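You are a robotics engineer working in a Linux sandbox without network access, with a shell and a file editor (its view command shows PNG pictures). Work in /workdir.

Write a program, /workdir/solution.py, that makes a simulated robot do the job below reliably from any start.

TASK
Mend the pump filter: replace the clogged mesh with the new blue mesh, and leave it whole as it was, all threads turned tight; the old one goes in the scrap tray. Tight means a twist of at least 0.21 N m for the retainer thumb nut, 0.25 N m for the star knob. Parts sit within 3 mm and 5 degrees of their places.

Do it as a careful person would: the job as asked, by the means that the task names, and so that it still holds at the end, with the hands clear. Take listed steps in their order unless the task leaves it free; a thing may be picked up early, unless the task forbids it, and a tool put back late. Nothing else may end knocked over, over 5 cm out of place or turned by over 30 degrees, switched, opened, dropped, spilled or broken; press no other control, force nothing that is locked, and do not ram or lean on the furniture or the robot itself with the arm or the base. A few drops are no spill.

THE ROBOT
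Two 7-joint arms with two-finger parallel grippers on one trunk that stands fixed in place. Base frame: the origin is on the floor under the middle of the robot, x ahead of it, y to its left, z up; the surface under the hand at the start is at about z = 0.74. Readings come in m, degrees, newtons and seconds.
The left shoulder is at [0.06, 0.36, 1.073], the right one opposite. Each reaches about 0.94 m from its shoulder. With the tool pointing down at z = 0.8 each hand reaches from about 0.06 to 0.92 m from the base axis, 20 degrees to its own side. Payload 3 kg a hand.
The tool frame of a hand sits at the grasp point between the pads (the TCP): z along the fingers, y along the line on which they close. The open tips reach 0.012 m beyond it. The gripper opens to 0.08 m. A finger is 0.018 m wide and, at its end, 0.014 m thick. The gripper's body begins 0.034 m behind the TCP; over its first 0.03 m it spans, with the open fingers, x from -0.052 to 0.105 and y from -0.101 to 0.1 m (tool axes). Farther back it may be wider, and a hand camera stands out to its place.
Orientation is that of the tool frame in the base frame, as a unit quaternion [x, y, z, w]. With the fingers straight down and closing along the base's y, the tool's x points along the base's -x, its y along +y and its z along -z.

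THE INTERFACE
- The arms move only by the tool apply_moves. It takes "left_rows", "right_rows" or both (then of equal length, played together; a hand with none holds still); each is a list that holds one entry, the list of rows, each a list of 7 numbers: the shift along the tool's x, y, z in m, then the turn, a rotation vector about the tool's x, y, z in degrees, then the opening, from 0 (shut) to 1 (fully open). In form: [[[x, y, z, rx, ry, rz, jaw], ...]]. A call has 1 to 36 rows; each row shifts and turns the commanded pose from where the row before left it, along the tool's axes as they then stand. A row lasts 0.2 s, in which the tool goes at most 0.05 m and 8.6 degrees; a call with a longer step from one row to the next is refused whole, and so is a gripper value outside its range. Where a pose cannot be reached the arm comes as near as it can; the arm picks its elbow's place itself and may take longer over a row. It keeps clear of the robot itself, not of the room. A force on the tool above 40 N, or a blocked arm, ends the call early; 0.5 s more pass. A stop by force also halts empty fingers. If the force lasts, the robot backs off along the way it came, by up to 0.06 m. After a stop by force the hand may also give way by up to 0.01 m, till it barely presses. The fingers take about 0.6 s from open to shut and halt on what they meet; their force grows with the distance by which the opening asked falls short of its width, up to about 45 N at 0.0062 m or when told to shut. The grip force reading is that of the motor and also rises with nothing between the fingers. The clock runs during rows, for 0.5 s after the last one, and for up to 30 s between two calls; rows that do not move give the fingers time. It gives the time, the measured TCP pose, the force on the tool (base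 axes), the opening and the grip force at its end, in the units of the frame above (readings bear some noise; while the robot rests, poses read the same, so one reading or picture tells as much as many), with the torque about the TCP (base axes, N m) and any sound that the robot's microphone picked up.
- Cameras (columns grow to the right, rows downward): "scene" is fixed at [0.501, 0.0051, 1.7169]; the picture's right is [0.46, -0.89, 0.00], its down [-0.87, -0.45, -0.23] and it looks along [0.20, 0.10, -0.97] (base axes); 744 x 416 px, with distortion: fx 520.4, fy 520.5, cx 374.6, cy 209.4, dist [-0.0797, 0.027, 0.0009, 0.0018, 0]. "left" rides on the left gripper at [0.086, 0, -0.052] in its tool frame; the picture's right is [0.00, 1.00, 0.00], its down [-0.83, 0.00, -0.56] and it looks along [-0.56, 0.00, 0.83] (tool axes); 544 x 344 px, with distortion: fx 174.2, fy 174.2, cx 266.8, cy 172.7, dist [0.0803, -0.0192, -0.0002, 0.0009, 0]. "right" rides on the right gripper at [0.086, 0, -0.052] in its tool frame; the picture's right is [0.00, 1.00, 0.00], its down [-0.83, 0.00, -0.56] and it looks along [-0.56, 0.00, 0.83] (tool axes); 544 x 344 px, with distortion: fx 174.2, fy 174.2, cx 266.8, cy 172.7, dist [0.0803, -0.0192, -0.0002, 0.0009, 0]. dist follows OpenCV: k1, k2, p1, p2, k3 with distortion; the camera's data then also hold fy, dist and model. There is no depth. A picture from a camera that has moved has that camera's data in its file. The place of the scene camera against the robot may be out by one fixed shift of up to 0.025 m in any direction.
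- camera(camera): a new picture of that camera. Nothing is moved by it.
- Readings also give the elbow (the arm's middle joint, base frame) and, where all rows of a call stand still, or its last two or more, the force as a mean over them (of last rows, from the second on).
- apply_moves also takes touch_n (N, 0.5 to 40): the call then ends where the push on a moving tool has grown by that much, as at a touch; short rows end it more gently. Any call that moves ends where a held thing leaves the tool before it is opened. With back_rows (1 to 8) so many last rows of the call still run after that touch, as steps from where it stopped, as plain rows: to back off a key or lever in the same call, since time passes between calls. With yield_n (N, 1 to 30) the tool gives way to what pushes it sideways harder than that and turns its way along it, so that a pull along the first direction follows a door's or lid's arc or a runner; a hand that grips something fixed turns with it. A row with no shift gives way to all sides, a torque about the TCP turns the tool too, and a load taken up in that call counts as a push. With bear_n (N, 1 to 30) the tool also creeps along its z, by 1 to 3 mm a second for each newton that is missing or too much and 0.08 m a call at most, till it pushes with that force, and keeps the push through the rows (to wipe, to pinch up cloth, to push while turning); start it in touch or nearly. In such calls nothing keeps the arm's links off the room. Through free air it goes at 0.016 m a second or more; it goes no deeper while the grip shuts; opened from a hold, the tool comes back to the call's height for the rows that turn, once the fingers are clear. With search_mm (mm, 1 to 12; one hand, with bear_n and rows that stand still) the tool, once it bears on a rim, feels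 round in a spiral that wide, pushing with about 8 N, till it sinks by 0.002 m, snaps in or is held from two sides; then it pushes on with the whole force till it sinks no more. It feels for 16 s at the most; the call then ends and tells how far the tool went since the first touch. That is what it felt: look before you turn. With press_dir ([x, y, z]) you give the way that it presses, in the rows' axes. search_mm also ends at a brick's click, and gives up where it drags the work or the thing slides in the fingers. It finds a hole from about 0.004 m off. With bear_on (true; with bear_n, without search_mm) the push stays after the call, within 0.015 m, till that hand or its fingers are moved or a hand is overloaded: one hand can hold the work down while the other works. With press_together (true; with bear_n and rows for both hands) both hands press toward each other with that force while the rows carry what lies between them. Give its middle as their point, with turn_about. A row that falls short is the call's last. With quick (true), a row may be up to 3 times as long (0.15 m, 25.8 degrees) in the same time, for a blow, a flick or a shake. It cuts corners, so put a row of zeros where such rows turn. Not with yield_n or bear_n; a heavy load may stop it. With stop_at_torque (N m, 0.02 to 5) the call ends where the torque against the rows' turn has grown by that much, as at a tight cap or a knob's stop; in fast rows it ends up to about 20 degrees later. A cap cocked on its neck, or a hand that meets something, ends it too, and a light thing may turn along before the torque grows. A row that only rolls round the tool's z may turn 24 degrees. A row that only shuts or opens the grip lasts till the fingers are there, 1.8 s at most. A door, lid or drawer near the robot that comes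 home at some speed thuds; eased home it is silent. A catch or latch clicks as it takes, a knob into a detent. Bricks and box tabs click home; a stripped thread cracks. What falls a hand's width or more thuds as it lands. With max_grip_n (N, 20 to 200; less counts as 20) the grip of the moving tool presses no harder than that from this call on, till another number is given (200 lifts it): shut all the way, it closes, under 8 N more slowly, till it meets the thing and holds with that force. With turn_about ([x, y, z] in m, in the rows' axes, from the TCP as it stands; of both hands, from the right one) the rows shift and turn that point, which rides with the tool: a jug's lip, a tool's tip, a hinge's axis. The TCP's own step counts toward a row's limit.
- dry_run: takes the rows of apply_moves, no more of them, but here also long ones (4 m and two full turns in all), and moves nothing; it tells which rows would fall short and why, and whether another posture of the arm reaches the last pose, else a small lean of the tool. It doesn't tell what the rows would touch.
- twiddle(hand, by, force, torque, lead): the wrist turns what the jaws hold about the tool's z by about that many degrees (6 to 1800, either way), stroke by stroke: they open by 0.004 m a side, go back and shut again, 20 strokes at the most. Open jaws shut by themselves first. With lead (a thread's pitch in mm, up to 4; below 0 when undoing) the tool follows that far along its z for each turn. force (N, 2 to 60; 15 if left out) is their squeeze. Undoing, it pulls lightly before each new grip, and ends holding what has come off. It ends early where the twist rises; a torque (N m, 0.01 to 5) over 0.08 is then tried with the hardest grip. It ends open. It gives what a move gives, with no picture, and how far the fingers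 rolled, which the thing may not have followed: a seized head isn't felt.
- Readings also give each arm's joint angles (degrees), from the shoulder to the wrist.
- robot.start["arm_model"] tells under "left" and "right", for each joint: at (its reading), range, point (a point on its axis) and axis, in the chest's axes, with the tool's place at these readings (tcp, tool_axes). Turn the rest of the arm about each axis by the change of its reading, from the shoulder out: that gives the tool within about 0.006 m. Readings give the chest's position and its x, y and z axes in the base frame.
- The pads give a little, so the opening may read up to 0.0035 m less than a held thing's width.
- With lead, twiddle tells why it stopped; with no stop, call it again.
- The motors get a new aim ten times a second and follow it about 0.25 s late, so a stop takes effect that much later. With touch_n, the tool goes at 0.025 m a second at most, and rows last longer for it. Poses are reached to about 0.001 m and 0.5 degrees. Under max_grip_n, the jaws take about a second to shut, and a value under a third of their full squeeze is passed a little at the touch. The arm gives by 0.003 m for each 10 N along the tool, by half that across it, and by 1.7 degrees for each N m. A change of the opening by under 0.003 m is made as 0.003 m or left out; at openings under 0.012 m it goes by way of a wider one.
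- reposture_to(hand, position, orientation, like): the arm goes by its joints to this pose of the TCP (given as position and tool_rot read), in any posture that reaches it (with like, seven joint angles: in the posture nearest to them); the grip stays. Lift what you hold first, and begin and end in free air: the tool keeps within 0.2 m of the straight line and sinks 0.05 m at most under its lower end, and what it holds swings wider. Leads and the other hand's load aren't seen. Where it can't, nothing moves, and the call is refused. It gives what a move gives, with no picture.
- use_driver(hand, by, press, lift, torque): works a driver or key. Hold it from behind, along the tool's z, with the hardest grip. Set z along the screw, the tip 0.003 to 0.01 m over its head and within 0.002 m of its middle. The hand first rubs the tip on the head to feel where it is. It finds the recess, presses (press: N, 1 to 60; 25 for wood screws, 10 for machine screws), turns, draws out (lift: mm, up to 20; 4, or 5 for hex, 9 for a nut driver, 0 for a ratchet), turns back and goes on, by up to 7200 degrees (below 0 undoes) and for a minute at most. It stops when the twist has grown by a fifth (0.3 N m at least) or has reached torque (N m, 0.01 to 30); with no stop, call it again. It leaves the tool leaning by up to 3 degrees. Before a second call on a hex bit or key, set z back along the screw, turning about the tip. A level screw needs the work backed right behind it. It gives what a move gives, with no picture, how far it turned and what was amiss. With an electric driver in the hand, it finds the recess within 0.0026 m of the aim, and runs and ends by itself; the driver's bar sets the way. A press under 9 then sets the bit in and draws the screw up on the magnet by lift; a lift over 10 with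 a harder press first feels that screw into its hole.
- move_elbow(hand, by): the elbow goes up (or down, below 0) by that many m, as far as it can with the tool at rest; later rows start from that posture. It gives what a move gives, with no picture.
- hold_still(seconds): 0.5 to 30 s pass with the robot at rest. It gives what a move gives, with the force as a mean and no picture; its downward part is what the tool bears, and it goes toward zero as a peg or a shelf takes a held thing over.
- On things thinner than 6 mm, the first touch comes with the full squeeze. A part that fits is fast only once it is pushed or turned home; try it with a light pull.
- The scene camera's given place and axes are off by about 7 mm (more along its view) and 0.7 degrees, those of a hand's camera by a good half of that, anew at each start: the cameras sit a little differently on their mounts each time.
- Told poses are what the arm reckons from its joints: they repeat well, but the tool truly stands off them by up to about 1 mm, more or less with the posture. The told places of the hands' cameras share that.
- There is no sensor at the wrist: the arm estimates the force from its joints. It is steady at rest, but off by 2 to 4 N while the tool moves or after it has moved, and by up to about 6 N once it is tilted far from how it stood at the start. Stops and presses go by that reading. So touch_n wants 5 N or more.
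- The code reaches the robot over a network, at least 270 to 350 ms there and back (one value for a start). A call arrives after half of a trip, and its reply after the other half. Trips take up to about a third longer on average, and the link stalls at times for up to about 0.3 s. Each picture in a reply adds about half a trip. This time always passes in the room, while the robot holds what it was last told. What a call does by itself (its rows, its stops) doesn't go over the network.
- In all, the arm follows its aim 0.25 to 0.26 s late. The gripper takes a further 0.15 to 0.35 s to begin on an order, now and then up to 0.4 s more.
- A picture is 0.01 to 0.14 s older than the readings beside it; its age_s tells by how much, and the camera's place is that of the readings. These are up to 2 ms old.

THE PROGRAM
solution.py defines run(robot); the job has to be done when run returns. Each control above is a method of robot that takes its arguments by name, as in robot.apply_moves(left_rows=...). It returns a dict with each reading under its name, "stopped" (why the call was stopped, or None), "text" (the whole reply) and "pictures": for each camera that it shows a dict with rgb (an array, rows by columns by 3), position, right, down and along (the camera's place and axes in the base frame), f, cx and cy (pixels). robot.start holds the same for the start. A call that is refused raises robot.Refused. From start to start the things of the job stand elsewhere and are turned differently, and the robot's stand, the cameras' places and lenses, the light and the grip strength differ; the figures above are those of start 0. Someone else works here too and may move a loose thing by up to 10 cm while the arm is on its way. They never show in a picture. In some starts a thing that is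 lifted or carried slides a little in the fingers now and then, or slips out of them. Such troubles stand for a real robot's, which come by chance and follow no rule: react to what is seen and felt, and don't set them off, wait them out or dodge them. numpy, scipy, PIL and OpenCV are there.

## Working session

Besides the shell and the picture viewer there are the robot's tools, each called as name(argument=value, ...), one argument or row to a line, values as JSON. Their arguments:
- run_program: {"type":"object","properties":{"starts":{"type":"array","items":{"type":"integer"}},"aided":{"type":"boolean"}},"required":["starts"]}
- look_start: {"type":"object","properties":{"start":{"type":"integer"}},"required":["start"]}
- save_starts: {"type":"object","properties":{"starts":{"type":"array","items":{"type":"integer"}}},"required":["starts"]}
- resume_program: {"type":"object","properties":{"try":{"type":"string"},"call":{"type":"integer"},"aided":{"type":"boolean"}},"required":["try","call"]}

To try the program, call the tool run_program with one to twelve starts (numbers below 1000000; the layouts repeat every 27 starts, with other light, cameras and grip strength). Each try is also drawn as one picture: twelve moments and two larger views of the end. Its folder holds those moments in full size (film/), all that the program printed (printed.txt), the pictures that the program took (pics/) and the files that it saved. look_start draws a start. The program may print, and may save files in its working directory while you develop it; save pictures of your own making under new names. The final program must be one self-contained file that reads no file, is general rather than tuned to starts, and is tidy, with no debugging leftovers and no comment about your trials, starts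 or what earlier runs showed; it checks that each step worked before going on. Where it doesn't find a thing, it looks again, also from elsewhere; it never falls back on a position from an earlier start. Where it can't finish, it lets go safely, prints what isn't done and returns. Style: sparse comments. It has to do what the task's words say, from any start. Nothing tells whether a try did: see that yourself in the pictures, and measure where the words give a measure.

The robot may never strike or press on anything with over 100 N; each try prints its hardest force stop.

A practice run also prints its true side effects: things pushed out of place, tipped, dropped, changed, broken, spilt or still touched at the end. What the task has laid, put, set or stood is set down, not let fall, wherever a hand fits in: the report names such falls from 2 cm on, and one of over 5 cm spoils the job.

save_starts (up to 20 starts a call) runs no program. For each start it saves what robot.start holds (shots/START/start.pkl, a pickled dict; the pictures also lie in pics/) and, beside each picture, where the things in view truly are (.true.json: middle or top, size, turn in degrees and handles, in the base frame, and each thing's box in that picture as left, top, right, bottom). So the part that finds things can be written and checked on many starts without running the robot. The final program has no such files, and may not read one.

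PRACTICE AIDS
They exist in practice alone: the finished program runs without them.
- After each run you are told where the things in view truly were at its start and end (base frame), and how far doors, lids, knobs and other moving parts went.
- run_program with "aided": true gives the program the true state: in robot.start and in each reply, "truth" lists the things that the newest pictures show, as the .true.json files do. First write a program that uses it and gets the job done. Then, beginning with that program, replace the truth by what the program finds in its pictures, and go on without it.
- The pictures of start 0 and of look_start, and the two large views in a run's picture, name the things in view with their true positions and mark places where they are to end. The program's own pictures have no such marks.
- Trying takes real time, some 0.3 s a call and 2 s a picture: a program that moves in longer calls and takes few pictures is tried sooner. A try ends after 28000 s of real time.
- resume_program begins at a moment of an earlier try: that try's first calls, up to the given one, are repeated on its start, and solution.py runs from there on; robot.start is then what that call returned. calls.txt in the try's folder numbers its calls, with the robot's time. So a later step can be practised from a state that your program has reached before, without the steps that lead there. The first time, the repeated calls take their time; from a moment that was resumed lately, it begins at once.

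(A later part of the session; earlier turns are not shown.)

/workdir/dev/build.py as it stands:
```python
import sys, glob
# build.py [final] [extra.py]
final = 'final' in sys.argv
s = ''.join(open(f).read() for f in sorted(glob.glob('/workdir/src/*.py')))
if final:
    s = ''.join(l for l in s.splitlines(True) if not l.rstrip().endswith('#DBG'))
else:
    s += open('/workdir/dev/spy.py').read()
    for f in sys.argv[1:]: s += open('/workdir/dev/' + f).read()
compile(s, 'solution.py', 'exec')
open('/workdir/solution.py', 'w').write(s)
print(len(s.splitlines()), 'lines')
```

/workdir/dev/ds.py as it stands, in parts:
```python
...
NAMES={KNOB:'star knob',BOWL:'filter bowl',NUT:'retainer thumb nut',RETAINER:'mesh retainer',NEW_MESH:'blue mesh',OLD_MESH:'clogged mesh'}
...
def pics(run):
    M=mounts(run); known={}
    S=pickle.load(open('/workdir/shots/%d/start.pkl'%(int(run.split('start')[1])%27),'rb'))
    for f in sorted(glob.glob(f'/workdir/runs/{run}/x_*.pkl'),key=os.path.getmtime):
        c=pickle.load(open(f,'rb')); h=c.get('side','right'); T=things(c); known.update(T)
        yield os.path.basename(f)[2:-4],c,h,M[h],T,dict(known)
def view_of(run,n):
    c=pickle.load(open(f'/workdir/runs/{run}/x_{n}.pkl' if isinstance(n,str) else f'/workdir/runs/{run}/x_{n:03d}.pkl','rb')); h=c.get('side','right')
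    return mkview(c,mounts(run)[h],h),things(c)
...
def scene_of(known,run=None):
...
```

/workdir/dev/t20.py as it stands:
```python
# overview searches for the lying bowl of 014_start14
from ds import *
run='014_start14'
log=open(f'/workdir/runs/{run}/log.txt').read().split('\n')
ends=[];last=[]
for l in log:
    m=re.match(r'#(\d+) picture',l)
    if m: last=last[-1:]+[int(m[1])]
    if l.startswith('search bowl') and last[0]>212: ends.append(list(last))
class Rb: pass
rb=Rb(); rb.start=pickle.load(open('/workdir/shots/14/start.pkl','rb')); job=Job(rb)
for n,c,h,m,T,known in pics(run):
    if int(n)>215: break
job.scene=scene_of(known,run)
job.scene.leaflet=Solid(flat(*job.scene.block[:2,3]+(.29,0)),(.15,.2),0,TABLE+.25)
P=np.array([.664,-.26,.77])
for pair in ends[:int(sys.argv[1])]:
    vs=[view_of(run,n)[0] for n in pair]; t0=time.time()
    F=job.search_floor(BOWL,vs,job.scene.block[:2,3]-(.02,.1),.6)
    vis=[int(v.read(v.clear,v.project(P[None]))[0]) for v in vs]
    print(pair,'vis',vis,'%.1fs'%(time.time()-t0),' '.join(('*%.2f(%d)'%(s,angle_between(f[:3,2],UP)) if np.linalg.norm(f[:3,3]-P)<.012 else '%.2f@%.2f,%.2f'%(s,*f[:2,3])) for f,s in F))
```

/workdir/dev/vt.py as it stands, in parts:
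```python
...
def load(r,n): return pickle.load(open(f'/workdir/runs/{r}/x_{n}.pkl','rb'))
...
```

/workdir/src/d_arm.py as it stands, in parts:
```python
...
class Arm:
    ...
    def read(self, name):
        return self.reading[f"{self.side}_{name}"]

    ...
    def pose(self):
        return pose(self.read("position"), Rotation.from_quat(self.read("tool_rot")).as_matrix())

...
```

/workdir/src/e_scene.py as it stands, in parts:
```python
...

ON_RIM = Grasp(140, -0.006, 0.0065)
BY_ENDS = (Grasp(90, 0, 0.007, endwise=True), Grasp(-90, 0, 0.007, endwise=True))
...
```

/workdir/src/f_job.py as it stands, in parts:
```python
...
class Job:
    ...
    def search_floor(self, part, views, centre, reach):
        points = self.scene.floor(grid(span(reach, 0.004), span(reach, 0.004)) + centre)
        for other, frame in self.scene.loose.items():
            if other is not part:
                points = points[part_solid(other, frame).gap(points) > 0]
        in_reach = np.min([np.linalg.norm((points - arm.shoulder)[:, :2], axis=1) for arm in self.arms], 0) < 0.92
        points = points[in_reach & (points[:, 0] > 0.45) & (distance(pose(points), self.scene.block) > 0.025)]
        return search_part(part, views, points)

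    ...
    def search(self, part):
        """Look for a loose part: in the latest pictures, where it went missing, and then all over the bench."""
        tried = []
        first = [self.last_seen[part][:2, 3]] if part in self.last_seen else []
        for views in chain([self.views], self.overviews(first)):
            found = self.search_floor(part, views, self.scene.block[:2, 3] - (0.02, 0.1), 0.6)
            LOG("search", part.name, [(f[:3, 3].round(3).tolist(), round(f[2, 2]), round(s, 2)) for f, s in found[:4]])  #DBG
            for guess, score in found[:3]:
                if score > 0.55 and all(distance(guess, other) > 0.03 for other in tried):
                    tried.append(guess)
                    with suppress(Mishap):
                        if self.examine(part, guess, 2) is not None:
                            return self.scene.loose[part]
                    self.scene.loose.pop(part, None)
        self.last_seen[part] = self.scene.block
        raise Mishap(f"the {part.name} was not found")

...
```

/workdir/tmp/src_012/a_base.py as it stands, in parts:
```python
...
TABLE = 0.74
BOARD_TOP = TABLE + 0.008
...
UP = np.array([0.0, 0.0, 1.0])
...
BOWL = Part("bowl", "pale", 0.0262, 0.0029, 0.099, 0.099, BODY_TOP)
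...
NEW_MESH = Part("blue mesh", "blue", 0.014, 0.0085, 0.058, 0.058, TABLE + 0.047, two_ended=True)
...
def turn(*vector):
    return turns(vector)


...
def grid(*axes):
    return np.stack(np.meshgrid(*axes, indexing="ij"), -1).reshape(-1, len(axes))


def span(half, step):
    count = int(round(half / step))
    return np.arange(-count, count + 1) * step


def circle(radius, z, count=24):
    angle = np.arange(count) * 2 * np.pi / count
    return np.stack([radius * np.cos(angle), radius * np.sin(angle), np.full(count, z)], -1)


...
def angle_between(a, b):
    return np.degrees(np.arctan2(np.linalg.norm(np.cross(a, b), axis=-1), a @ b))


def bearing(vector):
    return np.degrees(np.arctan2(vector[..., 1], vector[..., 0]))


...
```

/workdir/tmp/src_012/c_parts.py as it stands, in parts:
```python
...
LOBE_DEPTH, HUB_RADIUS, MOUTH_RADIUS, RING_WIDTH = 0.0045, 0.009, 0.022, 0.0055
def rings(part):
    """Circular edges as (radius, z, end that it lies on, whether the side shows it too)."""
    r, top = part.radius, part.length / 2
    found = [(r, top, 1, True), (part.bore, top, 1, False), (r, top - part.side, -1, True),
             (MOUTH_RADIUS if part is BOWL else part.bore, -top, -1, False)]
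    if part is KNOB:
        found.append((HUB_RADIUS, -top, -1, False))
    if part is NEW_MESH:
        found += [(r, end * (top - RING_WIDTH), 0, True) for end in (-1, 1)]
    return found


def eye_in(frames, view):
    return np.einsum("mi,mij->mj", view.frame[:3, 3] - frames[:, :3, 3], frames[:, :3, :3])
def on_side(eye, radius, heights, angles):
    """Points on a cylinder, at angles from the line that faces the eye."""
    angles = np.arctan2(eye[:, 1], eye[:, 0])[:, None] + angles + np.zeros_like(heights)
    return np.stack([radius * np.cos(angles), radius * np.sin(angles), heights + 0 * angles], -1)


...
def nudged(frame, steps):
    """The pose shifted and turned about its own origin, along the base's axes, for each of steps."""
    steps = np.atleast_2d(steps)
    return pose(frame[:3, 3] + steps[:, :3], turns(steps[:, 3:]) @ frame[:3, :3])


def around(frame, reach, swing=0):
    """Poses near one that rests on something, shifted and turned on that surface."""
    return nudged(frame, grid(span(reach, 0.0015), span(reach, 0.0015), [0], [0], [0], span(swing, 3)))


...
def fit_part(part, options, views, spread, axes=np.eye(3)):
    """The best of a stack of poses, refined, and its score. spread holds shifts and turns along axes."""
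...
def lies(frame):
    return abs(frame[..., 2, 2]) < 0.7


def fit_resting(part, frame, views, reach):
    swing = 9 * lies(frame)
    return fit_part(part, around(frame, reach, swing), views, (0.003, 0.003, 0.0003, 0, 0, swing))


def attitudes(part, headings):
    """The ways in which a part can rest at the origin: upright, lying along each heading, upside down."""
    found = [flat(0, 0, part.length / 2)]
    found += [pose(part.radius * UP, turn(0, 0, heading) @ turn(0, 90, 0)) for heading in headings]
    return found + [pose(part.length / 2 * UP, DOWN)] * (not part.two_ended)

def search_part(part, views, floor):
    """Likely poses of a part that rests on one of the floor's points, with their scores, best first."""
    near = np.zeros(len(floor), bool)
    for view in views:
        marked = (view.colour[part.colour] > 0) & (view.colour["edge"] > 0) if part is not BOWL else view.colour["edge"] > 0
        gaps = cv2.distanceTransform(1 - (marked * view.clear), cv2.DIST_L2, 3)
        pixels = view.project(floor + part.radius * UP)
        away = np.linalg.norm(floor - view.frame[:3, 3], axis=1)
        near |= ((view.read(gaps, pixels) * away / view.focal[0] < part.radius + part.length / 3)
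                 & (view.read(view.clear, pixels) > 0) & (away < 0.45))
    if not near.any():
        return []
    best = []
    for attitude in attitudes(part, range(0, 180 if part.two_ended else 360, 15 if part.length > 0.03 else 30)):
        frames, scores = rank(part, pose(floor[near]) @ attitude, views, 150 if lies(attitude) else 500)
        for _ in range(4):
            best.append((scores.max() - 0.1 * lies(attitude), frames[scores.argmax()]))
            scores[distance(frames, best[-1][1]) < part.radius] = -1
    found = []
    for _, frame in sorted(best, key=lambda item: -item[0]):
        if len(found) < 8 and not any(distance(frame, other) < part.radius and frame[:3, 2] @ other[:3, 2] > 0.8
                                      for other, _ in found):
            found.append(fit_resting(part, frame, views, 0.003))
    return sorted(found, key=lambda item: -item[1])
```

```bash
cd /workdir; cp -r src tmp/src_014; python3 - <<'E'
import re
p='/workdir/src/c_parts.py'; s=open(p).read()
s=s.replace('''        if part is NEW_MESH:
            patches.append((on_side(eye, wide, heights * (top - RING_WIDTH / 2), angles), "blue", 1.3 * side_on))
''','''        if part is NEW_MESH:
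            patches.append((on_side(eye, wide, heights * (top - RING_WIDTH / 2), angles), "blue", 1.3 * side_on))
        if part is BOWL:  # lying, it mirrors the ceiling
            along, across = grid(span(0.04, 0.02), (-0.3, 0.3)).T
            patches.append((on_side(eye, wide, along, across), "pale", 1.0 * side_on * lies(frames)[:, None]))
''')
s=s.replace('''def fit_resting(part, frame, views, reach):
    swing = 9 * lies(frame)
    return fit_part(part, around(frame, reach, swing), views, (0.003, 0.003, 0.0003, 0, 0, swing))
''','''def fit_resting(part, frame, views, reach):
    """Refine the pose of a part that rests level or, if that fits clearly better, with one side up on a step."""
    swing = 9 * lies(frame)
    level, score = fit_part(part, around(frame, reach, swing), views, (0.003, 0.003, 0.0003, 0, 0, swing))
    step = BOARD_TOP - TABLE
    tilts = circle(np.degrees(step / max(part.length if swing else 2 * part.radius, 0.03)), 0, 8)
    options = np.vstack([around(option, 0.003) for option in nudged(level, np.c_[0 * tilts + step / 2 * UP, tilts])])
    tipped, tipped_score = fit_part(part, options, views, (0.003, 0.003, 0.002, 3, 3, swing))
    return (tipped, tipped_score) if tipped_score > score + 0.04 else (level, score)
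''')
s=s.replace("views, 150 if lies(attitude) else 500)","views, 500)")
open(p,'w').write(s)
E
cd dev; python3 t20.py 16
```

```text
[215, 217] vis [1, 1] 8.4s *0.71(95) 0.56@0.51,-0.15 0.50@0.90,-0.20 0.50@0.90,-0.20 0.50@0.48,-0.14 0.48@0.47,-0.20 0.48@0.45,-0.26 0.47@0.45,-0.26
[231, 233] vis [1, 1] 8.3s 0.59@0.76,0.13 0.59@0.76,0.13 0.59@0.51,-0.18 *0.53(88) 0.49@0.45,-0.30 0.48@0.48,-0.17 0.48@0.91,-0.20 0.48@0.91,-0.20
[243, 245] vis [0, 0] 8.4s 0.59@0.91,0.01 0.58@0.91,0.01 0.54@0.96,-0.17 0.53@0.51,0.03 0.51@0.51,-0.02 0.49@0.51,0.06 0.47@0.49,-0.08 0.44@0.94,-0.13
[247, 249] vis [1, 1] 8.8s *0.78(92) *0.63(88) 0.56@0.47,-0.42 0.52@0.91,-0.22 0.47@0.49,-0.32 0.46@0.46,-0.42 0.46@0.46,-0.32 0.45@0.48,-0.39
[264, 266] vis [0, 0] 7.8s 0.49@0.48,0.25 0.48@0.50,0.41 0.48@0.89,0.01 0.48@0.45,0.39 0.48@0.89,0.01 0.47@0.48,0.31 0.45@0.69,0.34 0.39@0.69,0.34
[269, 271] vis [1, 1] 7.7s *0.67(93) *0.63(89) 0.53@0.90,-0.10 0.53@0.90,-0.10 0.49@0.76,-0.04 0.47@0.49,0.11 0.46@0.89,-0.20 0.45@0.89,-0.20
[273, 275] vis [0, 0] 7.5s 0.43@0.81,-0.07 0.42@0.55,0.33 0.42@0.58,0.28 0.41@0.52,-0.24 0.38@0.81,-0.12 0.38@0.81,-0.07 0.37@0.58,0.27 0.37@0.71,-0.05
[277, 279] vis [0, 0] 8.0s 0.59@0.48,-0.14 0.56@0.52,-0.10 0.54@0.89,-0.19 0.54@0.89,-0.19 0.52@0.46,-0.20 0.52@0.46,-0.20 0.49@0.90,-0.10 0.49@0.90,-0.10
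[287, 289] vis [0, 1] 7.6s 0.67@0.51,0.13 0.66@0.51,0.10 0.64@0.51,0.10 0.55@0.90,-0.10 0.55@0.51,0.12 0.49@0.73,0.12 0.44@0.68,-0.31 0.42@0.68,-0.31
[295, 297] vis [1, 1] 9.7s 0.59@0.50,-0.15 0.59@0.90,-0.21 0.58@0.90,-0.21 0.57@0.49,-0.21 0.55@0.51,-0.16 *0.55(94) *0.55(85) 0.48@0.76,0.11
[307, 309] vis [1, 1] 9.5s 0.52@0.73,0.35 0.51@0.73,-0.23 0.51@0.73,0.35 0.50@0.73,-0.23 0.48@0.70,0.34 0.46@0.71,-0.29 0.46@0.71,-0.29 0.45@0.70,0.34
[311, 313] vis [1, 1] 8.5s *0.75(89) *0.63(89) 0.52@0.46,-0.37 0.52@0.74,-0.08 0.51@0.72,-0.10 0.49@0.48,-0.27 0.47@0.87,-0.61 0.43@0.77,-0.12
[328, 330] vis [0, 0] 7.8s 0.52@0.46,0.38 0.50@0.88,0.01 0.47@0.89,0.01 0.46@0.47,0.32 0.46@0.51,0.40 0.44@0.50,0.31 0.43@0.90,0.01 0.43@0.69,0.34
[333, 335] vis [1, 1] 6.9s 0.56@0.90,-0.10 *0.54(89) *0.54(89) 0.49@0.70,-0.03 0.46@0.90,-0.10 0.44@0.49,-0.37 0.41@0.77,-0.06 0.38@0.71,-0.02
[337, 339] vis [0, 0] 7.5s 0.46@0.79,-0.07 0.42@0.82,-0.07 0.41@0.79,-0.06 0.41@0.50,-0.08 0.38@0.81,0.29 0.37@0.81,0.06 0.37@0.81,-0.13 0.34@0.76,-0.11
[341, 343] vis [0, 1] 7.8s 0.70@0.51,0.08 0.70@0.51,0.11 0.56@0.90,-0.10 0.53@0.85,0.20 0.51@0.90,-0.09 0.49@0.73,0.12 0.46@0.85,0.20 0.42@0.68,-0.31
```

```bash
cd /workdir/dev; cat > t22.py <<'E'
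# replay of logged close looks
from ds import *
import glob
class Rb: pass
PN={p.name:p for p in NAMES}
for run in sys.argv[1:]:
    log=open(f'/workdir/runs/{run}/log.txt').read().split('\n')
    groups=[];pic=None;cur=None;since=0
    for l in log:
        m=re.match(r'#(\d+) picture',l)
        if m: pic=int(m[1]); since+=1
        m=re.match(r'examine (.*?) \[(.*?)\] \[(.*?)\] scores \[(.*?)\]',l)
        if m:
            p=np.array(m[2].split(),float); a=np.array(m[3].split(),float)
            if cur and cur['part'] is PN[m[1]] and since==1 and np.linalg.norm(cur['p']-p)<.04 and len(cur['pics'])<3: cur['pics'].append(pic)
            else: cur=dict(part=PN[m[1]],p=p,a=a,pics=[pic]); groups.append(cur)
            cur['old']=max(map(float,m[4].split())); since=0
        elif l.startswith(('@','search')): cur=None
    K={int(n):(known,T) for n,c,h,m,T,known in pics(run)}
    rb=Rb(); rb.start=pickle.load(open('/workdir/shots/%d/start.pkl'%(int(run.split('start')[1])%27),'rb')); job=Job(rb)
    seen=set()
    for g in groups:
        part=g['part']; known,T=K[g['pics'][-1]]; job.scene=scene_of(known,run)
        key=(part,tuple((g['p']*50).round()),len(g['pics']))
        if key in seen: continue
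        seen.add(key)
        a=g['a']; f=pose(g['p'],turn(0,0,bearing(a))@turn(0,angle_between(a,UP),0))
        vs=[view_of(run,n)[0] for n in g['pics']]
        F=[fit_resting(part,f,vs,.006)]+job.search_floor(part,vs,f[:2,3],.03)
        f,s=max(F,key=lambda x:x[1]); t=T.get(NAMES[part]); e=(f[:3,3]-t['centre'])*1000 if t else np.full(3,999.)
        tl=angle_between(f[:3,2],UP)
        print(run[1:],g['pics'],part.name,'old %.2f new %.2f'%(g['old'],s),'FALSE' if np.linalg.norm(e)>20 else 'err %s tilt %.0f/%d'%(e.round(1),tl,t['tilt']),'TIPPED' if abs((tl+45)%90-45)>1.5 else '',flush=True)
E
sed -i 's/(points\[:, 0\] > 0.45)/(points[:, 0] > 0.53)/' ../src/f_job.py
(python3 t22.py 014_start14 013_start3 013_start10 013_start18 010_start2 > ../tmp/a.txt &  python3 t22.py 013_start24 014_start21 013_start0 013_start7 013_start12 010_start1 > ../tmp/b.txt; wait); cat ../tmp/a.txt ../tmp/b.txt | cut -c1-110
```

```text
14_start14 [13, 15] blue mesh old 0.77 new 0.76 err [-0.6 -0.4 -0.4] tilt 0/0 
14_start14 [61] star knob old 0.92 new 0.92 err [-1.3 -0.7  0.5] tilt 0/0 
14_start14 [63, 65] star knob old 0.92 new 0.92 err [-1.3 -0.2  0.4] tilt 0/0 
14_start14 [78, 80, 82] star knob old 0.75 new 0.76 err [-0.6  0.3  0.2] tilt 90/90 
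14_start14 [91, 93, 95] star knob old 0.81 new 0.83 FALSE 
14_start14 [104, 106, 108] star knob old 0.85 new 0.83 FALSE 
14_start14 [117, 119, 121] star knob old 0.84 new 0.84 err [-1.7 -0.6 -0.6] tilt 90/90 
14_start14 [130, 132, 134] star knob old 0.83 new 0.83 err [-0.4 -0.4  0.4] tilt 180/180 
14_start14 [173, 175, 177] star knob old 0.87 new 0.86 FALSE 
14_start14 [190, 192, 194] star knob old 0.83 new 0.84 err [-1.5 -1.1 -0.5] tilt 90/90 
14_start14 [203] star knob old 0.92 new 0.92 err [-0.7 -0.4  0.5] tilt 0/0 
14_start14 [219, 221, 223] bowl old 0.43 new 0.22 FALSE 
14_start14 [225, 227, 229] bowl old 0.50 new 0.26 FALSE 
14_start14 [235, 237, 239] bowl old 0.50 new 0.17 FALSE 
14_start14 [241] bowl old 0.43 new 0.29 FALSE 
14_start14 [251, 253, 255] bowl old 0.60 new 0.75 err [-0.7 -0.  -0.4] tilt 94/95 TIPPED
14_start14 [257] bowl old 0.62 new 0.41 FALSE 
14_start14 [259, 261] bowl old 0.44 new 0.31 FALSE TIPPED
14_start14 [281, 283] bowl old 0.47 new 0.23 FALSE TIPPED
14_start14 [285] bowl old 0.47 new 0.48 FALSE 
14_start14 [291, 293] bowl old 0.44 new 0.24 FALSE TIPPED
14_start14 [299, 301, 303] bowl old 0.59 new 0.29 FALSE TIPPED
14_start14 [305] bowl old 0.42 new 0.57 FALSE TIPPED
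14_start14 [321, 323, 325] bowl old 0.46 new 0.25 FALSE 
14_start14 [399, 401, 403] bowl old 0.46 new 0.23 FALSE 
14_start14 [405, 407] bowl old 0.44 new 0.20 FALSE 
14_start14 [413, 415, 417] bowl old 0.47 new 0.26 FALSE 
14_start14 [457, 459, 461] bowl old 0.44 new 0.18 FALSE 
14_start14 [467, 469] bowl old 0.40 new 0.17 FALSE 
13_start3 [13, 15] blue mesh old 0.83 new 0.82 err [ 1.   0.1 -0.3] tilt 0/0 
13_start3 [63, 65, 67] star knob old 0.71 new 0.88 err [1.  1.2 0.1] tilt 15/16 TIPPED
13_start3 [76] star knob old 0.92 new 0.91 err [0.9 0.6 0.4] tilt 0/0 
13_start3 [93, 95, 97] bowl old 0.48 new 0.28 FALSE 
13_start3 [99, 101, 103] bowl old 0.49 new 0.25 FALSE 
13_start3 [109, 111, 113] bowl old 0.42 new 0.26 FALSE 
13_start3 [127, 129] bowl old 0.48 new 0.24 FALSE 
13_start3 [131] bowl old 0.53 new 0.45 FALSE 
13_start3 [133, 135, 137] bowl old 0.57 new 0.27 FALSE 
13_start3 [143, 145, 147] bowl old 0.51 new 0.32 FALSE TIPPED
13_start3 [157] bowl old 0.42 new 0.31 FALSE TIPPED
13_start3 [175, 177, 179] bowl old 0.45 new 0.13 FALSE 
13_start3 [181, 183, 185] bowl old 0.47 new 0.27 FALSE 
13_start3 [191, 193] bowl old 0.45 new 0.29 FALSE TIPPED
13_start3 [195, 197, 199] bowl old 0.50 new 0.27 FALSE 
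13_start3 [205, 207, 209] bowl old 0.44 new 0.28 FALSE 
13_start3 [211, 213, 215] bowl old 0.49 new 0.28 FALSE 
13_start3 [221] bowl old 0.45 new 0.36 FALSE TIPPED
13_start3 [227, 229, 231] bowl old 0.44 new 0.23 FALSE 
13_start3 [249, 251, 253] bowl old 0.47 new 0.13 FALSE 
13_start3 [267] bowl old 0.43 new 0.48 FALSE TIPPED
13_start3 [277, 279, 281] bowl old 0.51 new 0.24 FALSE TIPPED
13_start3 [287, 289] bowl old 0.44 new 0.36 FALSE TIPPED
13_start3 [291, 293] bowl old 0.44 new 0.34 FALSE 
13_start3 [295, 297, 299] bowl old 0.47 new 0.37 FALSE 
13_start3 [313, 315, 317] bowl old 0.48 new 0.29 FALSE 
13_start3 [319, 321, 323] bowl old 0.50 new 0.28 FALSE 
13_start3 [335, 337, 339] bowl old 0.45 new 0.20 FALSE 
13_start3 [341, 343, 345] bowl old 0.47 new 0.23 FALSE 
13_start3 [351, 353] bowl old 0.42 new 0.33 FALSE 
13_start3 [363, 365, 367] bowl old 0.45 new 0.26 FALSE TIPPED
13_start3 [373] bowl old 0.52 new 0.43 FALSE TIPPED
13_start3 [375, 377] bowl old 0.44 new 0.33 FALSE 
13_start3 [379, 381, 383] bowl old 0.42 new 0.26 FALSE TIPPED
13_start3 [385, 387, 389] bowl old 0.51 new 0.31 FALSE 
13_start3 [403, 405, 407] bowl old 0.46 new 0.20 FALSE 
13_start10 [13, 15] blue mesh old 0.88 new 0.88 err [-1.7  1.2 -0.2] tilt 0/0 
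13_start10 [60] star knob old 0.86 new 0.86 err [-1.   0.6  0.6] tilt 0/0 
13_start10 [74] bowl old 0.83 new 0.83 err [-0.7  1.9  0.6] tilt 0/0 
13_start10 [125] thumb nut old 0.89 new 0.90 err [-1.8  0.8  0. ] tilt 0/0 
13_start10 [139] retainer old 0.91 new 0.90 err [-1.1  0.9  0. ] tilt 0/0 
13_start10 [158, 160] clogged mesh old 0.76 new 0.76 err [-0.9  0.4 -0.3] tilt 90/90 
13_start10 [176, 178] blue mesh old 0.78 new 0.78 err [-1.   2.3 -2.3] tilt 90/90 
13_start18 [13, 15] blue mesh old 0.78 new 0.77 err [-0.5  0.7 -0.1] tilt 0/0 
13_start18 [60] star knob old 0.81 new 0.81 err [-1.   1.   0.4] tilt 0/0 
13_start18 [74] bowl old 0.78 new 0.78 err [-1.1  1.6  0.4] tilt 0/0 
13_start18 [120] thumb nut old 0.89 new 0.88 err [-1.1  0.9 -0.2] tilt 0/0 
13_start18 [137, 139] retainer old 0.89 new 0.88 err [-1.1  1.3  0.1] tilt 0/0 
13_start18 [148] retainer old 0.92 new 0.92 err [-0.5  1.2 -0. ] tilt 0/0 
13_start18 [165, 167] clogged mesh old 0.69 new 0.69 err [-1.4  0.7 -0.2] tilt 90/90 
13_start18 [169, 171] bowl old 0.74 new 0.75 err [-0.3  1.1  0.4] tilt 0/0 
13_start18 [181, 183, 185] clogged mesh old 0.70 new 0.70 err [-1.1  1.1  0. ] tilt 90/90 
13_start18 [196, 198] clogged mesh old 0.75 new 0.75 err [-1.   1.  -0.2] tilt 90/90 
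13_start18 [209, 211] clogged mesh old 0.77 new 0.78 err [-0.4  0.5 -0. ] tilt 0/0 
13_start18 [227, 229] blue mesh old 0.72 new 0.73 err [-1.   1.5 -0.4] tilt 90/90 
10_start2 [17, 19] blue mesh old 0.81 new 0.81 err [-0.4  0.3  0.2] tilt 0/0 
10_start2 [70] star knob old 0.90 new 0.90 err [-0.1  1.1  0.4] tilt 0/0 
10_start2 [85] bowl old 0.88 new 0.88 err [-1.3  0.3  0.3] tilt 0/0 
10_start2 [136] thumb nut old 0.95 new 0.94 err [-1.6  0.9 -0. ] tilt 0/0 
10_start2 [151] retainer old 0.91 new 0.91 err [-0.6  1.   0.2] tilt 0/0 
10_start2 [172] clogged mesh old 0.95 new 0.94 err [-0.7  0.4 -0. ] tilt 0/0 
10_start2 [187, 189] blue mesh old 0.78 new 0.78 err [-0.9  0.3 -2.2] tilt 90/89 
10_start2 [198, 200, 202] blue mesh old 0.72 new 0.72 err [-0.5  0.8 -0.8] tilt 90/90 
10_start2 [211, 213] blue mesh old 0.83 new 0.82 err [-0.7  1.  -0.1] tilt 0/0 
10_start2 [227, 229] retainer old 0.94 new 0.94 err [-0.7  1.3 -0.1] tilt 0/0 
10_start2 [243, 245] thumb nut old 0.91 new 0.91 err [-1.4  1.4 -0. ] tilt 0/0 
10_start2 [271, 273] bowl old 0.76 new 0.75 err [-1.3  0.9  0.3] tilt 0/0 
10_start2 [287, 289] star knob old 0.89 new 0.89 err [-0.5  0.9  0.4] tilt 0/0 
13_start24 [13, 15] blue mesh old 0.77 new 0.77 err [-0.4 -1.2 -0.1] tilt 0/0 
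13_start24 [60] star knob old 0.89 new 0.88 err [-0.9 -1.   0.3] tilt 0/0 
13_start24 [74] bowl old 0.87 new 0.88 err [ 0.1 -0.9 -0. ] tilt 0/0 
13_start24 [120] thumb nut old 0.88 new 0.86 err [-0.2 -1.6 -0.2] tilt 0/0 
13_start24 [134] retainer old 0.87 new 0.86 err [-1.  -1.1 -0. ] tilt 0/0 
13_start24 [151, 153] clogged mesh old 0.72 new 0.71 err [-0.4 -1.7 -0.3] tilt 90/90 
13_start24 [167, 169] clogged mesh old 0.75 new 0.75 err [ 0.  -0.6 -0.6] tilt 0/0 
13_start24 [186, 188] blue mesh old 0.74 new 0.80 err [ 0.2 -1.2 -0.6] tilt 89/89 
13_start24 [197, 199] blue mesh old 0.69 new 0.69 err [-1.  -1.3 -0.6] tilt 90/90 
13_start24 [226, 228] retainer old 0.89 new 0.88 err [-0.9 -1.1 -0.1] tilt 0/0 
13_start24 [241, 243] retainer old 0.90 new 0.90 err [-0.8 -1.3 -0.1] tilt 0/180 
13_start24 [252, 254] retainer old 0.91 new 0.91 err [-0.9 -1.5 -0.1] tilt 0/180 
13_start24 [268, 270] thumb nut old 0.90 new 0.90 err [ 0.1 -0.9  0. ] tilt 0/0 
13_start24 [293, 295] thumb nut old 0.89 new 0.88 err [-0.1 -1.3  0. ] tilt 0/0 
13_start24 [339, 341] bowl old 0.80 new 0.79 err [-0.4 -1.   0.3] tilt 0/0 
13_start24 [355, 357] star knob old 0.90 new 0.90 err [-1.  -1.   0.1] tilt 0/0 
13_start24 [368, 370] star knob old 0.88 new 0.88 err [-0.1 -1.5  0.5] tilt 0/0 
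14_start21 [13, 15] blue mesh old 0.76 new 0.77 err [-0.7  0.3 -0.1] tilt 0/0 
14_start21 [60] star knob old 0.88 new 0.88 err [-1.1 -0.1  0.3] tilt 0/0 
14_start21 [62, 64] star knob old 0.87 new 0.87 err [-0.8  0.1  0.3] tilt 0/0 
14_start21 [77, 79, 81] star knob old 0.63 new 0.67 err [-0.2  0.6 -0.4] tilt 90/90 
14_start21 [83, 85] star knob old 0.61 new 0.58 err [-0.5  0.4  0. ] tilt 90/90 
14_start21 [94, 96, 98] star knob old 0.74 new 0.73 FALSE 
14_start21 [120, 122, 124] star knob old 0.70 new 0.69 err [-1.   0.7 -0.5] tilt 90/90 
14_start21 [126] star knob old 0.68 new 0.62 err [-0.4  0.6 -0.5] tilt 90/90 
14_start21 [196, 198, 200] star knob old 0.68 new 0.70 err [-1.   0.6 -0.5] tilt 90/90 
14_start21 [202, 204] star knob old 0.61 new 0.58 err [-0.9  0.3  0.1] tilt 90/90 
14_start21 [227] bowl old 0.83 new 0.85 err [-0.2  1.7 -0.1] tilt 0/0 
14_start21 [278] thumb nut old 0.91 new 0.91 err [-0.8  1.2 -0.2] tilt 0/0 
14_start21 [280, 282, 284] thumb nut old 0.93 new 0.91 err [-1.1  0.9 -0. ] tilt 0/0 
13_start0 [13, 15] blue mesh old 0.75 new 0.75 err [-0.9 -1.1 -0.2] tilt 0/0 
13_start0 [60] star knob old 0.83 new 0.82 err [-1.2 -1.5  0.4] tilt 0/0 
13_start0 [74] bowl old 0.71 new 0.73 err [-2.5 -1.2 -0.1] tilt 0/0 
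13_start0 [128, 130] thumb nut old 0.88 new 0.88 err [-1.  -0.7 -0.1] tilt 0/0 
13_start0 [139] thumb nut old 0.92 new 0.92 err [-0.8 -1.4 -0.2] tilt 0/0 
13_start0 [156, 158] retainer old 0.94 new 0.94 err [-1.8 -0.7  0.1] tilt 0/0 
13_start0 [167] retainer old 0.94 new 0.94 err [-1.4 -0.9 -0.2] tilt 0/0 
13_start0 [184, 186] clogged mesh old 0.73 new 0.77 err [-0.4 -0.5  1. ] tilt 87/90 TIPPED
13_start0 [204, 206] retainer old 0.90 new 0.90 err [-0.7 -0.7 -0.1] tilt 0/0 
13_start0 [223, 225] thumb nut old 0.80 new 0.79 err [-1.  -1.2  0.1] tilt 0/0 
13_start0 [269, 271] bowl old 0.73 new 0.73 err [-1.6 -0.8  0.3] tilt 0/0 
13_start0 [286, 288] star knob old 0.81 new 0.80 err [-1.3 -1.6  0.2] tilt 0/0 
13_start0 [300, 302] star knob old 0.81 new 0.81 err [-1.2 -0.5  0.2] tilt 0/0 
13_start0 [311, 313] star knob old 0.84 new 0.84 err [-1.5 -1.1  0.4] tilt 0/0 
13_start0 [360, 362, 364] clogged mesh old 0.66 new 0.65 err [-0.3 -0.7  0.1] tilt 90/90 
13_start7 [13, 15] blue mesh old 0.84 new 0.84 err [-0.4  0.9 -0.2] tilt 0/0 
13_start7 [60] star knob old 0.89 new 0.89 err [-0.2  0.9  0.3] tilt 0/0 
13_start7 [74] bowl old 0.83 new 0.83 err [-0.3  0.7  0.5] tilt 0/0 
13_start7 [128, 130] thumb nut old 0.92 new 0.92 err [-0.1  0.9  0. ] tilt 0/0 
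13_start7 [139] thumb nut old 0.93 new 0.92 err [-0.2  1.2 -0. ] tilt 0/0 
13_start7 [156, 158] retainer old 0.93 new 0.92 err [-0.2  0.8  0.3] tilt 0/0 
13_start7 [167] retainer old 0.94 new 0.94 err [-0.3  0.6 -0. ] tilt 0/0 
13_start7 [184, 186] clogged mesh old 0.82 new 0.82 err [-0.1  0.5 -0.1] tilt 0/0 
13_start7 [197, 199] clogged mesh old 0.87 new 0.87 err [0.1 0.8 0.1] tilt 0/0 
13_start7 [217, 219] retainer old 0.93 new 0.92 err [-0.5  0.6  0.2] tilt 0/0 
13_start7 [233, 235] thumb nut old 0.93 new 0.92 err [-0.2  1.1  0.1] tilt 0/0 
13_start7 [276, 278] bowl old 0.78 new 0.78 err [-0.7  0.5  0.6] tilt 0/0 
13_start7 [295, 297] star knob old 0.89 new 0.89 err [-0.3  0.8  0.2] tilt 0/0 
13_start12 [17, 19] blue mesh old 0.83 new 0.83 err [-0.3  1.5  0.2] tilt 0/0 
13_start12 [70] star knob old 0.91 new 0.91 err [-0.4  0.8  0.3] tilt 0/0 
13_start12 [87, 89, 91] bowl old 0.45 new 0.26 FALSE 
13_start12 [93, 95] bowl old 0.43 new 0.34 FALSE TIPPED
13_start12 [101, 103, 105] bowl old 0.55 new 0.33 FALSE 
13_start12 [107, 109, 111] bowl old 0.48 new 0.28 FALSE TIPPED
13_start12 [117] bowl old 0.34 new 0.28 FALSE TIPPED
13_start12 [123, 125, 127] bowl old 0.38 new 0.26 FALSE TIPPED
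13_start12 [129, 131] bowl old 0.44 new 0.35 FALSE 
13_start12 [139, 141, 143] bowl old 0.50 new 0.35 FALSE 
13_start12 [145, 147] bowl old 0.44 new 0.41 FALSE TIPPED
13_start12 [171, 173, 175] bowl old 0.42 new 0.27 FALSE TIPPED
13_start12 [189] bowl old 0.62 new 0.45 FALSE 
13_start12 [191, 193] bowl old 0.46 new 0.25 FALSE 
13_start12 [195, 197] bowl old 0.39 new 0.30 FALSE TIPPED
13_start12 [199, 201] bowl old 0.49 new 0.36 FALSE TIPPED
13_start12 [203] bowl old 0.52 new 0.42 FALSE 
13_start12 [211, 213, 215] bowl old 0.48 new 0.26 FALSE TIPPED
13_start12 [217] bowl old 0.51 new 0.48 FALSE TIPPED
13_start12 [219, 221] bowl old 0.51 new 0.42 FALSE TIPPED
13_start12 [231, 233, 235] bowl old 0.49 new 0.30 FALSE 
13_start12 [237, 239, 241] bowl old 0.48 new 0.16 FALSE 
13_start12 [247, 249] bowl old 0.60 new 0.42 FALSE 
13_start12 [251, 253, 255] bowl old 0.56 new 0.19 FALSE 
13_start12 [257] bowl old 0.51 new 0.35 FALSE TIPPED
13_start12 [259, 261, 263] bowl old 0.52 new 0.30 FALSE 
13_start12 [275, 277, 279] bowl old 0.47 new 0.32 FALSE TIPPED
13_start12 [285, 287, 289] bowl old 0.49 new 0.37 FALSE TIPPED
13_start12 [291] bowl old 0.41 new 0.49 FALSE TIPPED
13_start12 [293, 295] bowl old 0.42 new 0.26 FALSE 
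13_start12 [301, 303, 305] bowl old 0.58 new 0.31 FALSE 
13_start12 [307, 309, 311] bowl old 0.54 new 0.31 FALSE 
13_start12 [331, 333, 335] bowl old 0.49 new 0.19 FALSE 
13_start12 [341] bowl old 0.43 new 0.38 FALSE TIPPED
13_start12 [355] bowl old 0.55 new 0.49 FALSE TIPPED
13_start12 [357, 359] bowl old 0.50 new 0.30 FALSE 
13_start12 [361, 363, 365] bowl old 0.50 new 0.30 FALSE 
13_start12 [375, 377, 379] bowl old 0.48 new 0.31 FALSE 
13_start12 [389, 391, 393] bowl old 0.47 new 0.28 FALSE TIPPED
13_start12 [408] bowl old 0.52 new 0.36 FALSE 
13_start12 [410, 412] bowl old 0.51 new 0.26 FALSE 
13_start12 [430] bowl old 0.55 new 0.50 FALSE TIPPED
13_start12 [432, 434] bowl old 0.48 new 0.42 FALSE TIPPED
13_start12 [436, 438, 440] bowl old 0.48 new 0.31 FALSE 
13_start12 [446, 448] bowl old 0.47 new 0.35 FALSE 
13_start12 [450, 452] bowl old 0.50 new 0.31 FALSE 
13_start12 [462] bowl old 0.44 new 0.43 FALSE TIPPED
13_start12 [477, 479, 481] bowl old 0.48 new 0.27 FALSE 
13_start12 [483] bowl old 0.59 new 0.44 FALSE 
13_start12 [491, 493] bowl old 0.49 new 0.36 FALSE 
13_start12 [499, 501] bowl old 0.52 new 0.23 FALSE 
13_start12 [503] bowl old 0.48 new 0.44 FALSE 
13_start12 [509, 511, 513] bowl old 0.45 new 0.27 FALSE 
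10_start1 [13, 15] blue mesh old 0.82 new 0.82 err [-0.6 -1.6 -0.2] tilt 0/0 
10_start1 [67] star knob old 0.91 new 0.91 err [-0.1 -0.7  0.5] tilt 0/0 
10_start1 [82] bowl old 0.84 new 0.83 err [ 0.1 -1.3  0.2] tilt 0/0 
10_start1 [134] thumb nut old 0.95 new 0.95 err [-0.9 -1.5 -0. ] tilt 0/0 
10_start1 [151, 153] retainer old 0.92 new 0.92 err [-0.9 -1.2  0.1] tilt 0/0 
10_start1 [174] clogged mesh old 0.95 new 0.94 err [-0.3 -0.8 -0. ] tilt 0/0 
10_start1 [208, 210] thumb nut old 0.92 new 0.91 err [-0.8 -1.3  0. ] tilt 0/0 
10_start1 [250, 252] bowl old 0.82 new 0.82 err [-0.  -0.9  0.5] tilt 0/0 
10_start1 [266, 268] star knob old 0.88 new 0.88 err [ 0.1 -1.   0.4] tilt 0/0 
```

```bash
cd /workdir; sed -i 's/ON_RIM = Grasp(140, -0.006, 0.0065)/ON_RIM = Grasp(134, -0.006, 0.0065)/' src/e_scene.py; cat dev/e10.py | head -50; grep -n "BEND_LOW" src/*.py
```

```text
def run(robot):
    global BEND_LOW
    robot = Spy(robot); job = Job(robot); sc = job.scene; arm = job.arms[0]
    job.survey()
    BEND_LOW = -31
    T = {KNOB: 'star knob', NUT: 'retainer thumb nut'}
    def tilt(part): return robot.seen[T[part]][1]
    def step(part, mirror, lean, press):
        frame = job.locate(part, 2); t0 = tilt(part)
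        keep = GRASPS[part]
        GRASPS[part] = tuple(Grasp(g.lean, g.height, tips_to=Grasp(90 + lean, -0.006, 0.0065)) if g.tips_to is ON_RIM else g for g in keep)
        src = frame @ pose(rotation=DOWN) if mirror else frame
        plan = plan_move(sc, part, src, 'bench', job.arms[:1]); GRASPS[part] = keep
        if plan is None: LOG('RESULT', part.name, 'no plan', lean); return False
        a, g, st, en, _ = plan
        if not g.tips_to: press = False
        a.haven = st; job.pick(a, part, g, st)
        job.travel(a, shifted(en, z=0.03)); a.view(); held = tilt(part)
        h = job.lower(a, en); q = [round(x) for x in a.read('joint angles')[4:]]; after = ''
        if press and g.lean > 100:
            a.set_opening(0, max_grip_n=20)
            d = -0.008 * a.outward(a.aim[:3, 3]) @ a.aim[:3, :3]
            a.play([[0] * 7] * 3 + [[*d / 6, 0, 0, 0, 0]] * 6, bear_n=12, press_dir=(-UP @ a.aim[:3, :3]).tolist())
            a.view(); after = 'pressed to %d' % tilt(part)
        sc.loose[part] = en @ a.load_pose; a.let_go()
        f = job.locate(part, 1)
        LOG('RESULT', part.name, 'mirror' if mirror else '', 'grasp', g.lean, 'lean', lean, 'tilt %d held %d' % (t0, held), after, '-> %d' % tilt(part), 'moved %.0f' % (1000 * distance(f, en)), 'h %.1f' % (h * 1000), q, 'r %.2f' % np.linalg.norm((en[:3, 3] - a.shoulder)[:2]))
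        return True
    def trial(part):
        for _ in range(4):
            if tilt(part) > 150: break
            step(part, True, 50, True) or step(part, True, 46, True)
        for lean, press in ((46, False), (50, False), (43, True)):
            for _ in range(3):
                if tilt(part) > 150: break
                step(part, True, 50, True) or step(part, True, 46, True)
            if tilt(part) > 150: step(part, False, lean, press)
        for _ in range(4):
            if tilt(part) < 30: break
            step(part, False, 46, True)
    for part, before in ((KNOB, [KNOB]), (NUT, [BOWL, NUT])):
        for p in before: job.bring(p, 'bench')
        try: trial(part)
        except Mishap as m: LOG('RESULT mishap', m); job.recover()
    job.withdraw()
src/d_arm.py:8:ROLL_LOW, ROLL_HIGH, BEND_LOW = -200, 100, -28
src/d_arm.py:78:        spare = [bend - BEND_LOW, lean + 30, 52 - lean, 55 - swivel, 46 - aside,
```

```bash
cd /workdir; sed -i 's/ON_RIM = Grasp(134,/ON_RIM = Grasp(136,/' src/e_scene.py; sed -i 's/= -200, 100, -28/= -200, 100, -31/' src/d_arm.py; cd dev; (timeout 550 python3 t16.py 1 0 1 2 3 4 5 6 7 8 9 10 11 12 13 > ../tmp/a.txt & timeout 550 python3 t16.py 2 14 15 16 17 18 19 20 21 22 23 24 25 26 > ../tmp/b.txt; wait); cat ../tmp/a.txt ../tmp/b.txt | cut -c1-150
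```

```text
7 98
1 retainer kind 1 block 0.05 tall 0.23 blue picks []
8 thumb nut kind 2 block 0.15 tall 0.06 bowl picks []
8 retainer kind 1 block 0.15 tall 0.07 bowl picks []
10 thumb nut kind 1 block 0.31 tall 0.06 blue picks []
10 retainer kind 1 block 0.25 tall 0.07 bowl picks []
11 retainer kind 1 block 0.04 tall 0.20 blue picks []
12 thumb nut kind 1 block 0.16 tall 0.05 bowl picks []
9 91
14 thumb nut kind 2 block 0.12 tall 0.04 bowl picks []
16 bowl kind 1 block 0.14 tall 0.20 blue picks []
17 thumb nut kind 2 block 0.03 tall 0.14 blue picks []
17 thumb nut kind 1 block 0.12 tall 0.05 blue picks []
18 thumb nut kind 2 block 0.15 tall 0.05 bowl picks []
21 thumb nut kind 2 block 0.05 tall 0.23 blue picks []
22 thumb nut kind 1 block 0.10 tall 0.10 bowl picks []
24 thumb nut kind 1 block 0.06 tall 0.28 blue picks []
25 star knob kind 2 block 0.19 tall 0.04 blue picks [('r', 154)]
```

```bash
cd /workdir; python3 - <<'E'
p='/workdir/src/f_job.py'; s=open(p).read()
s=s.replace('''            for guess, score in found[:3]:
                if score > 0.55 and all(''','''            for guess, score in found[:5]:
                if score > 0.54 and all(''')
open(p,'w').write(s)
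E
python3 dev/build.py
```

```text
1439 lines
```

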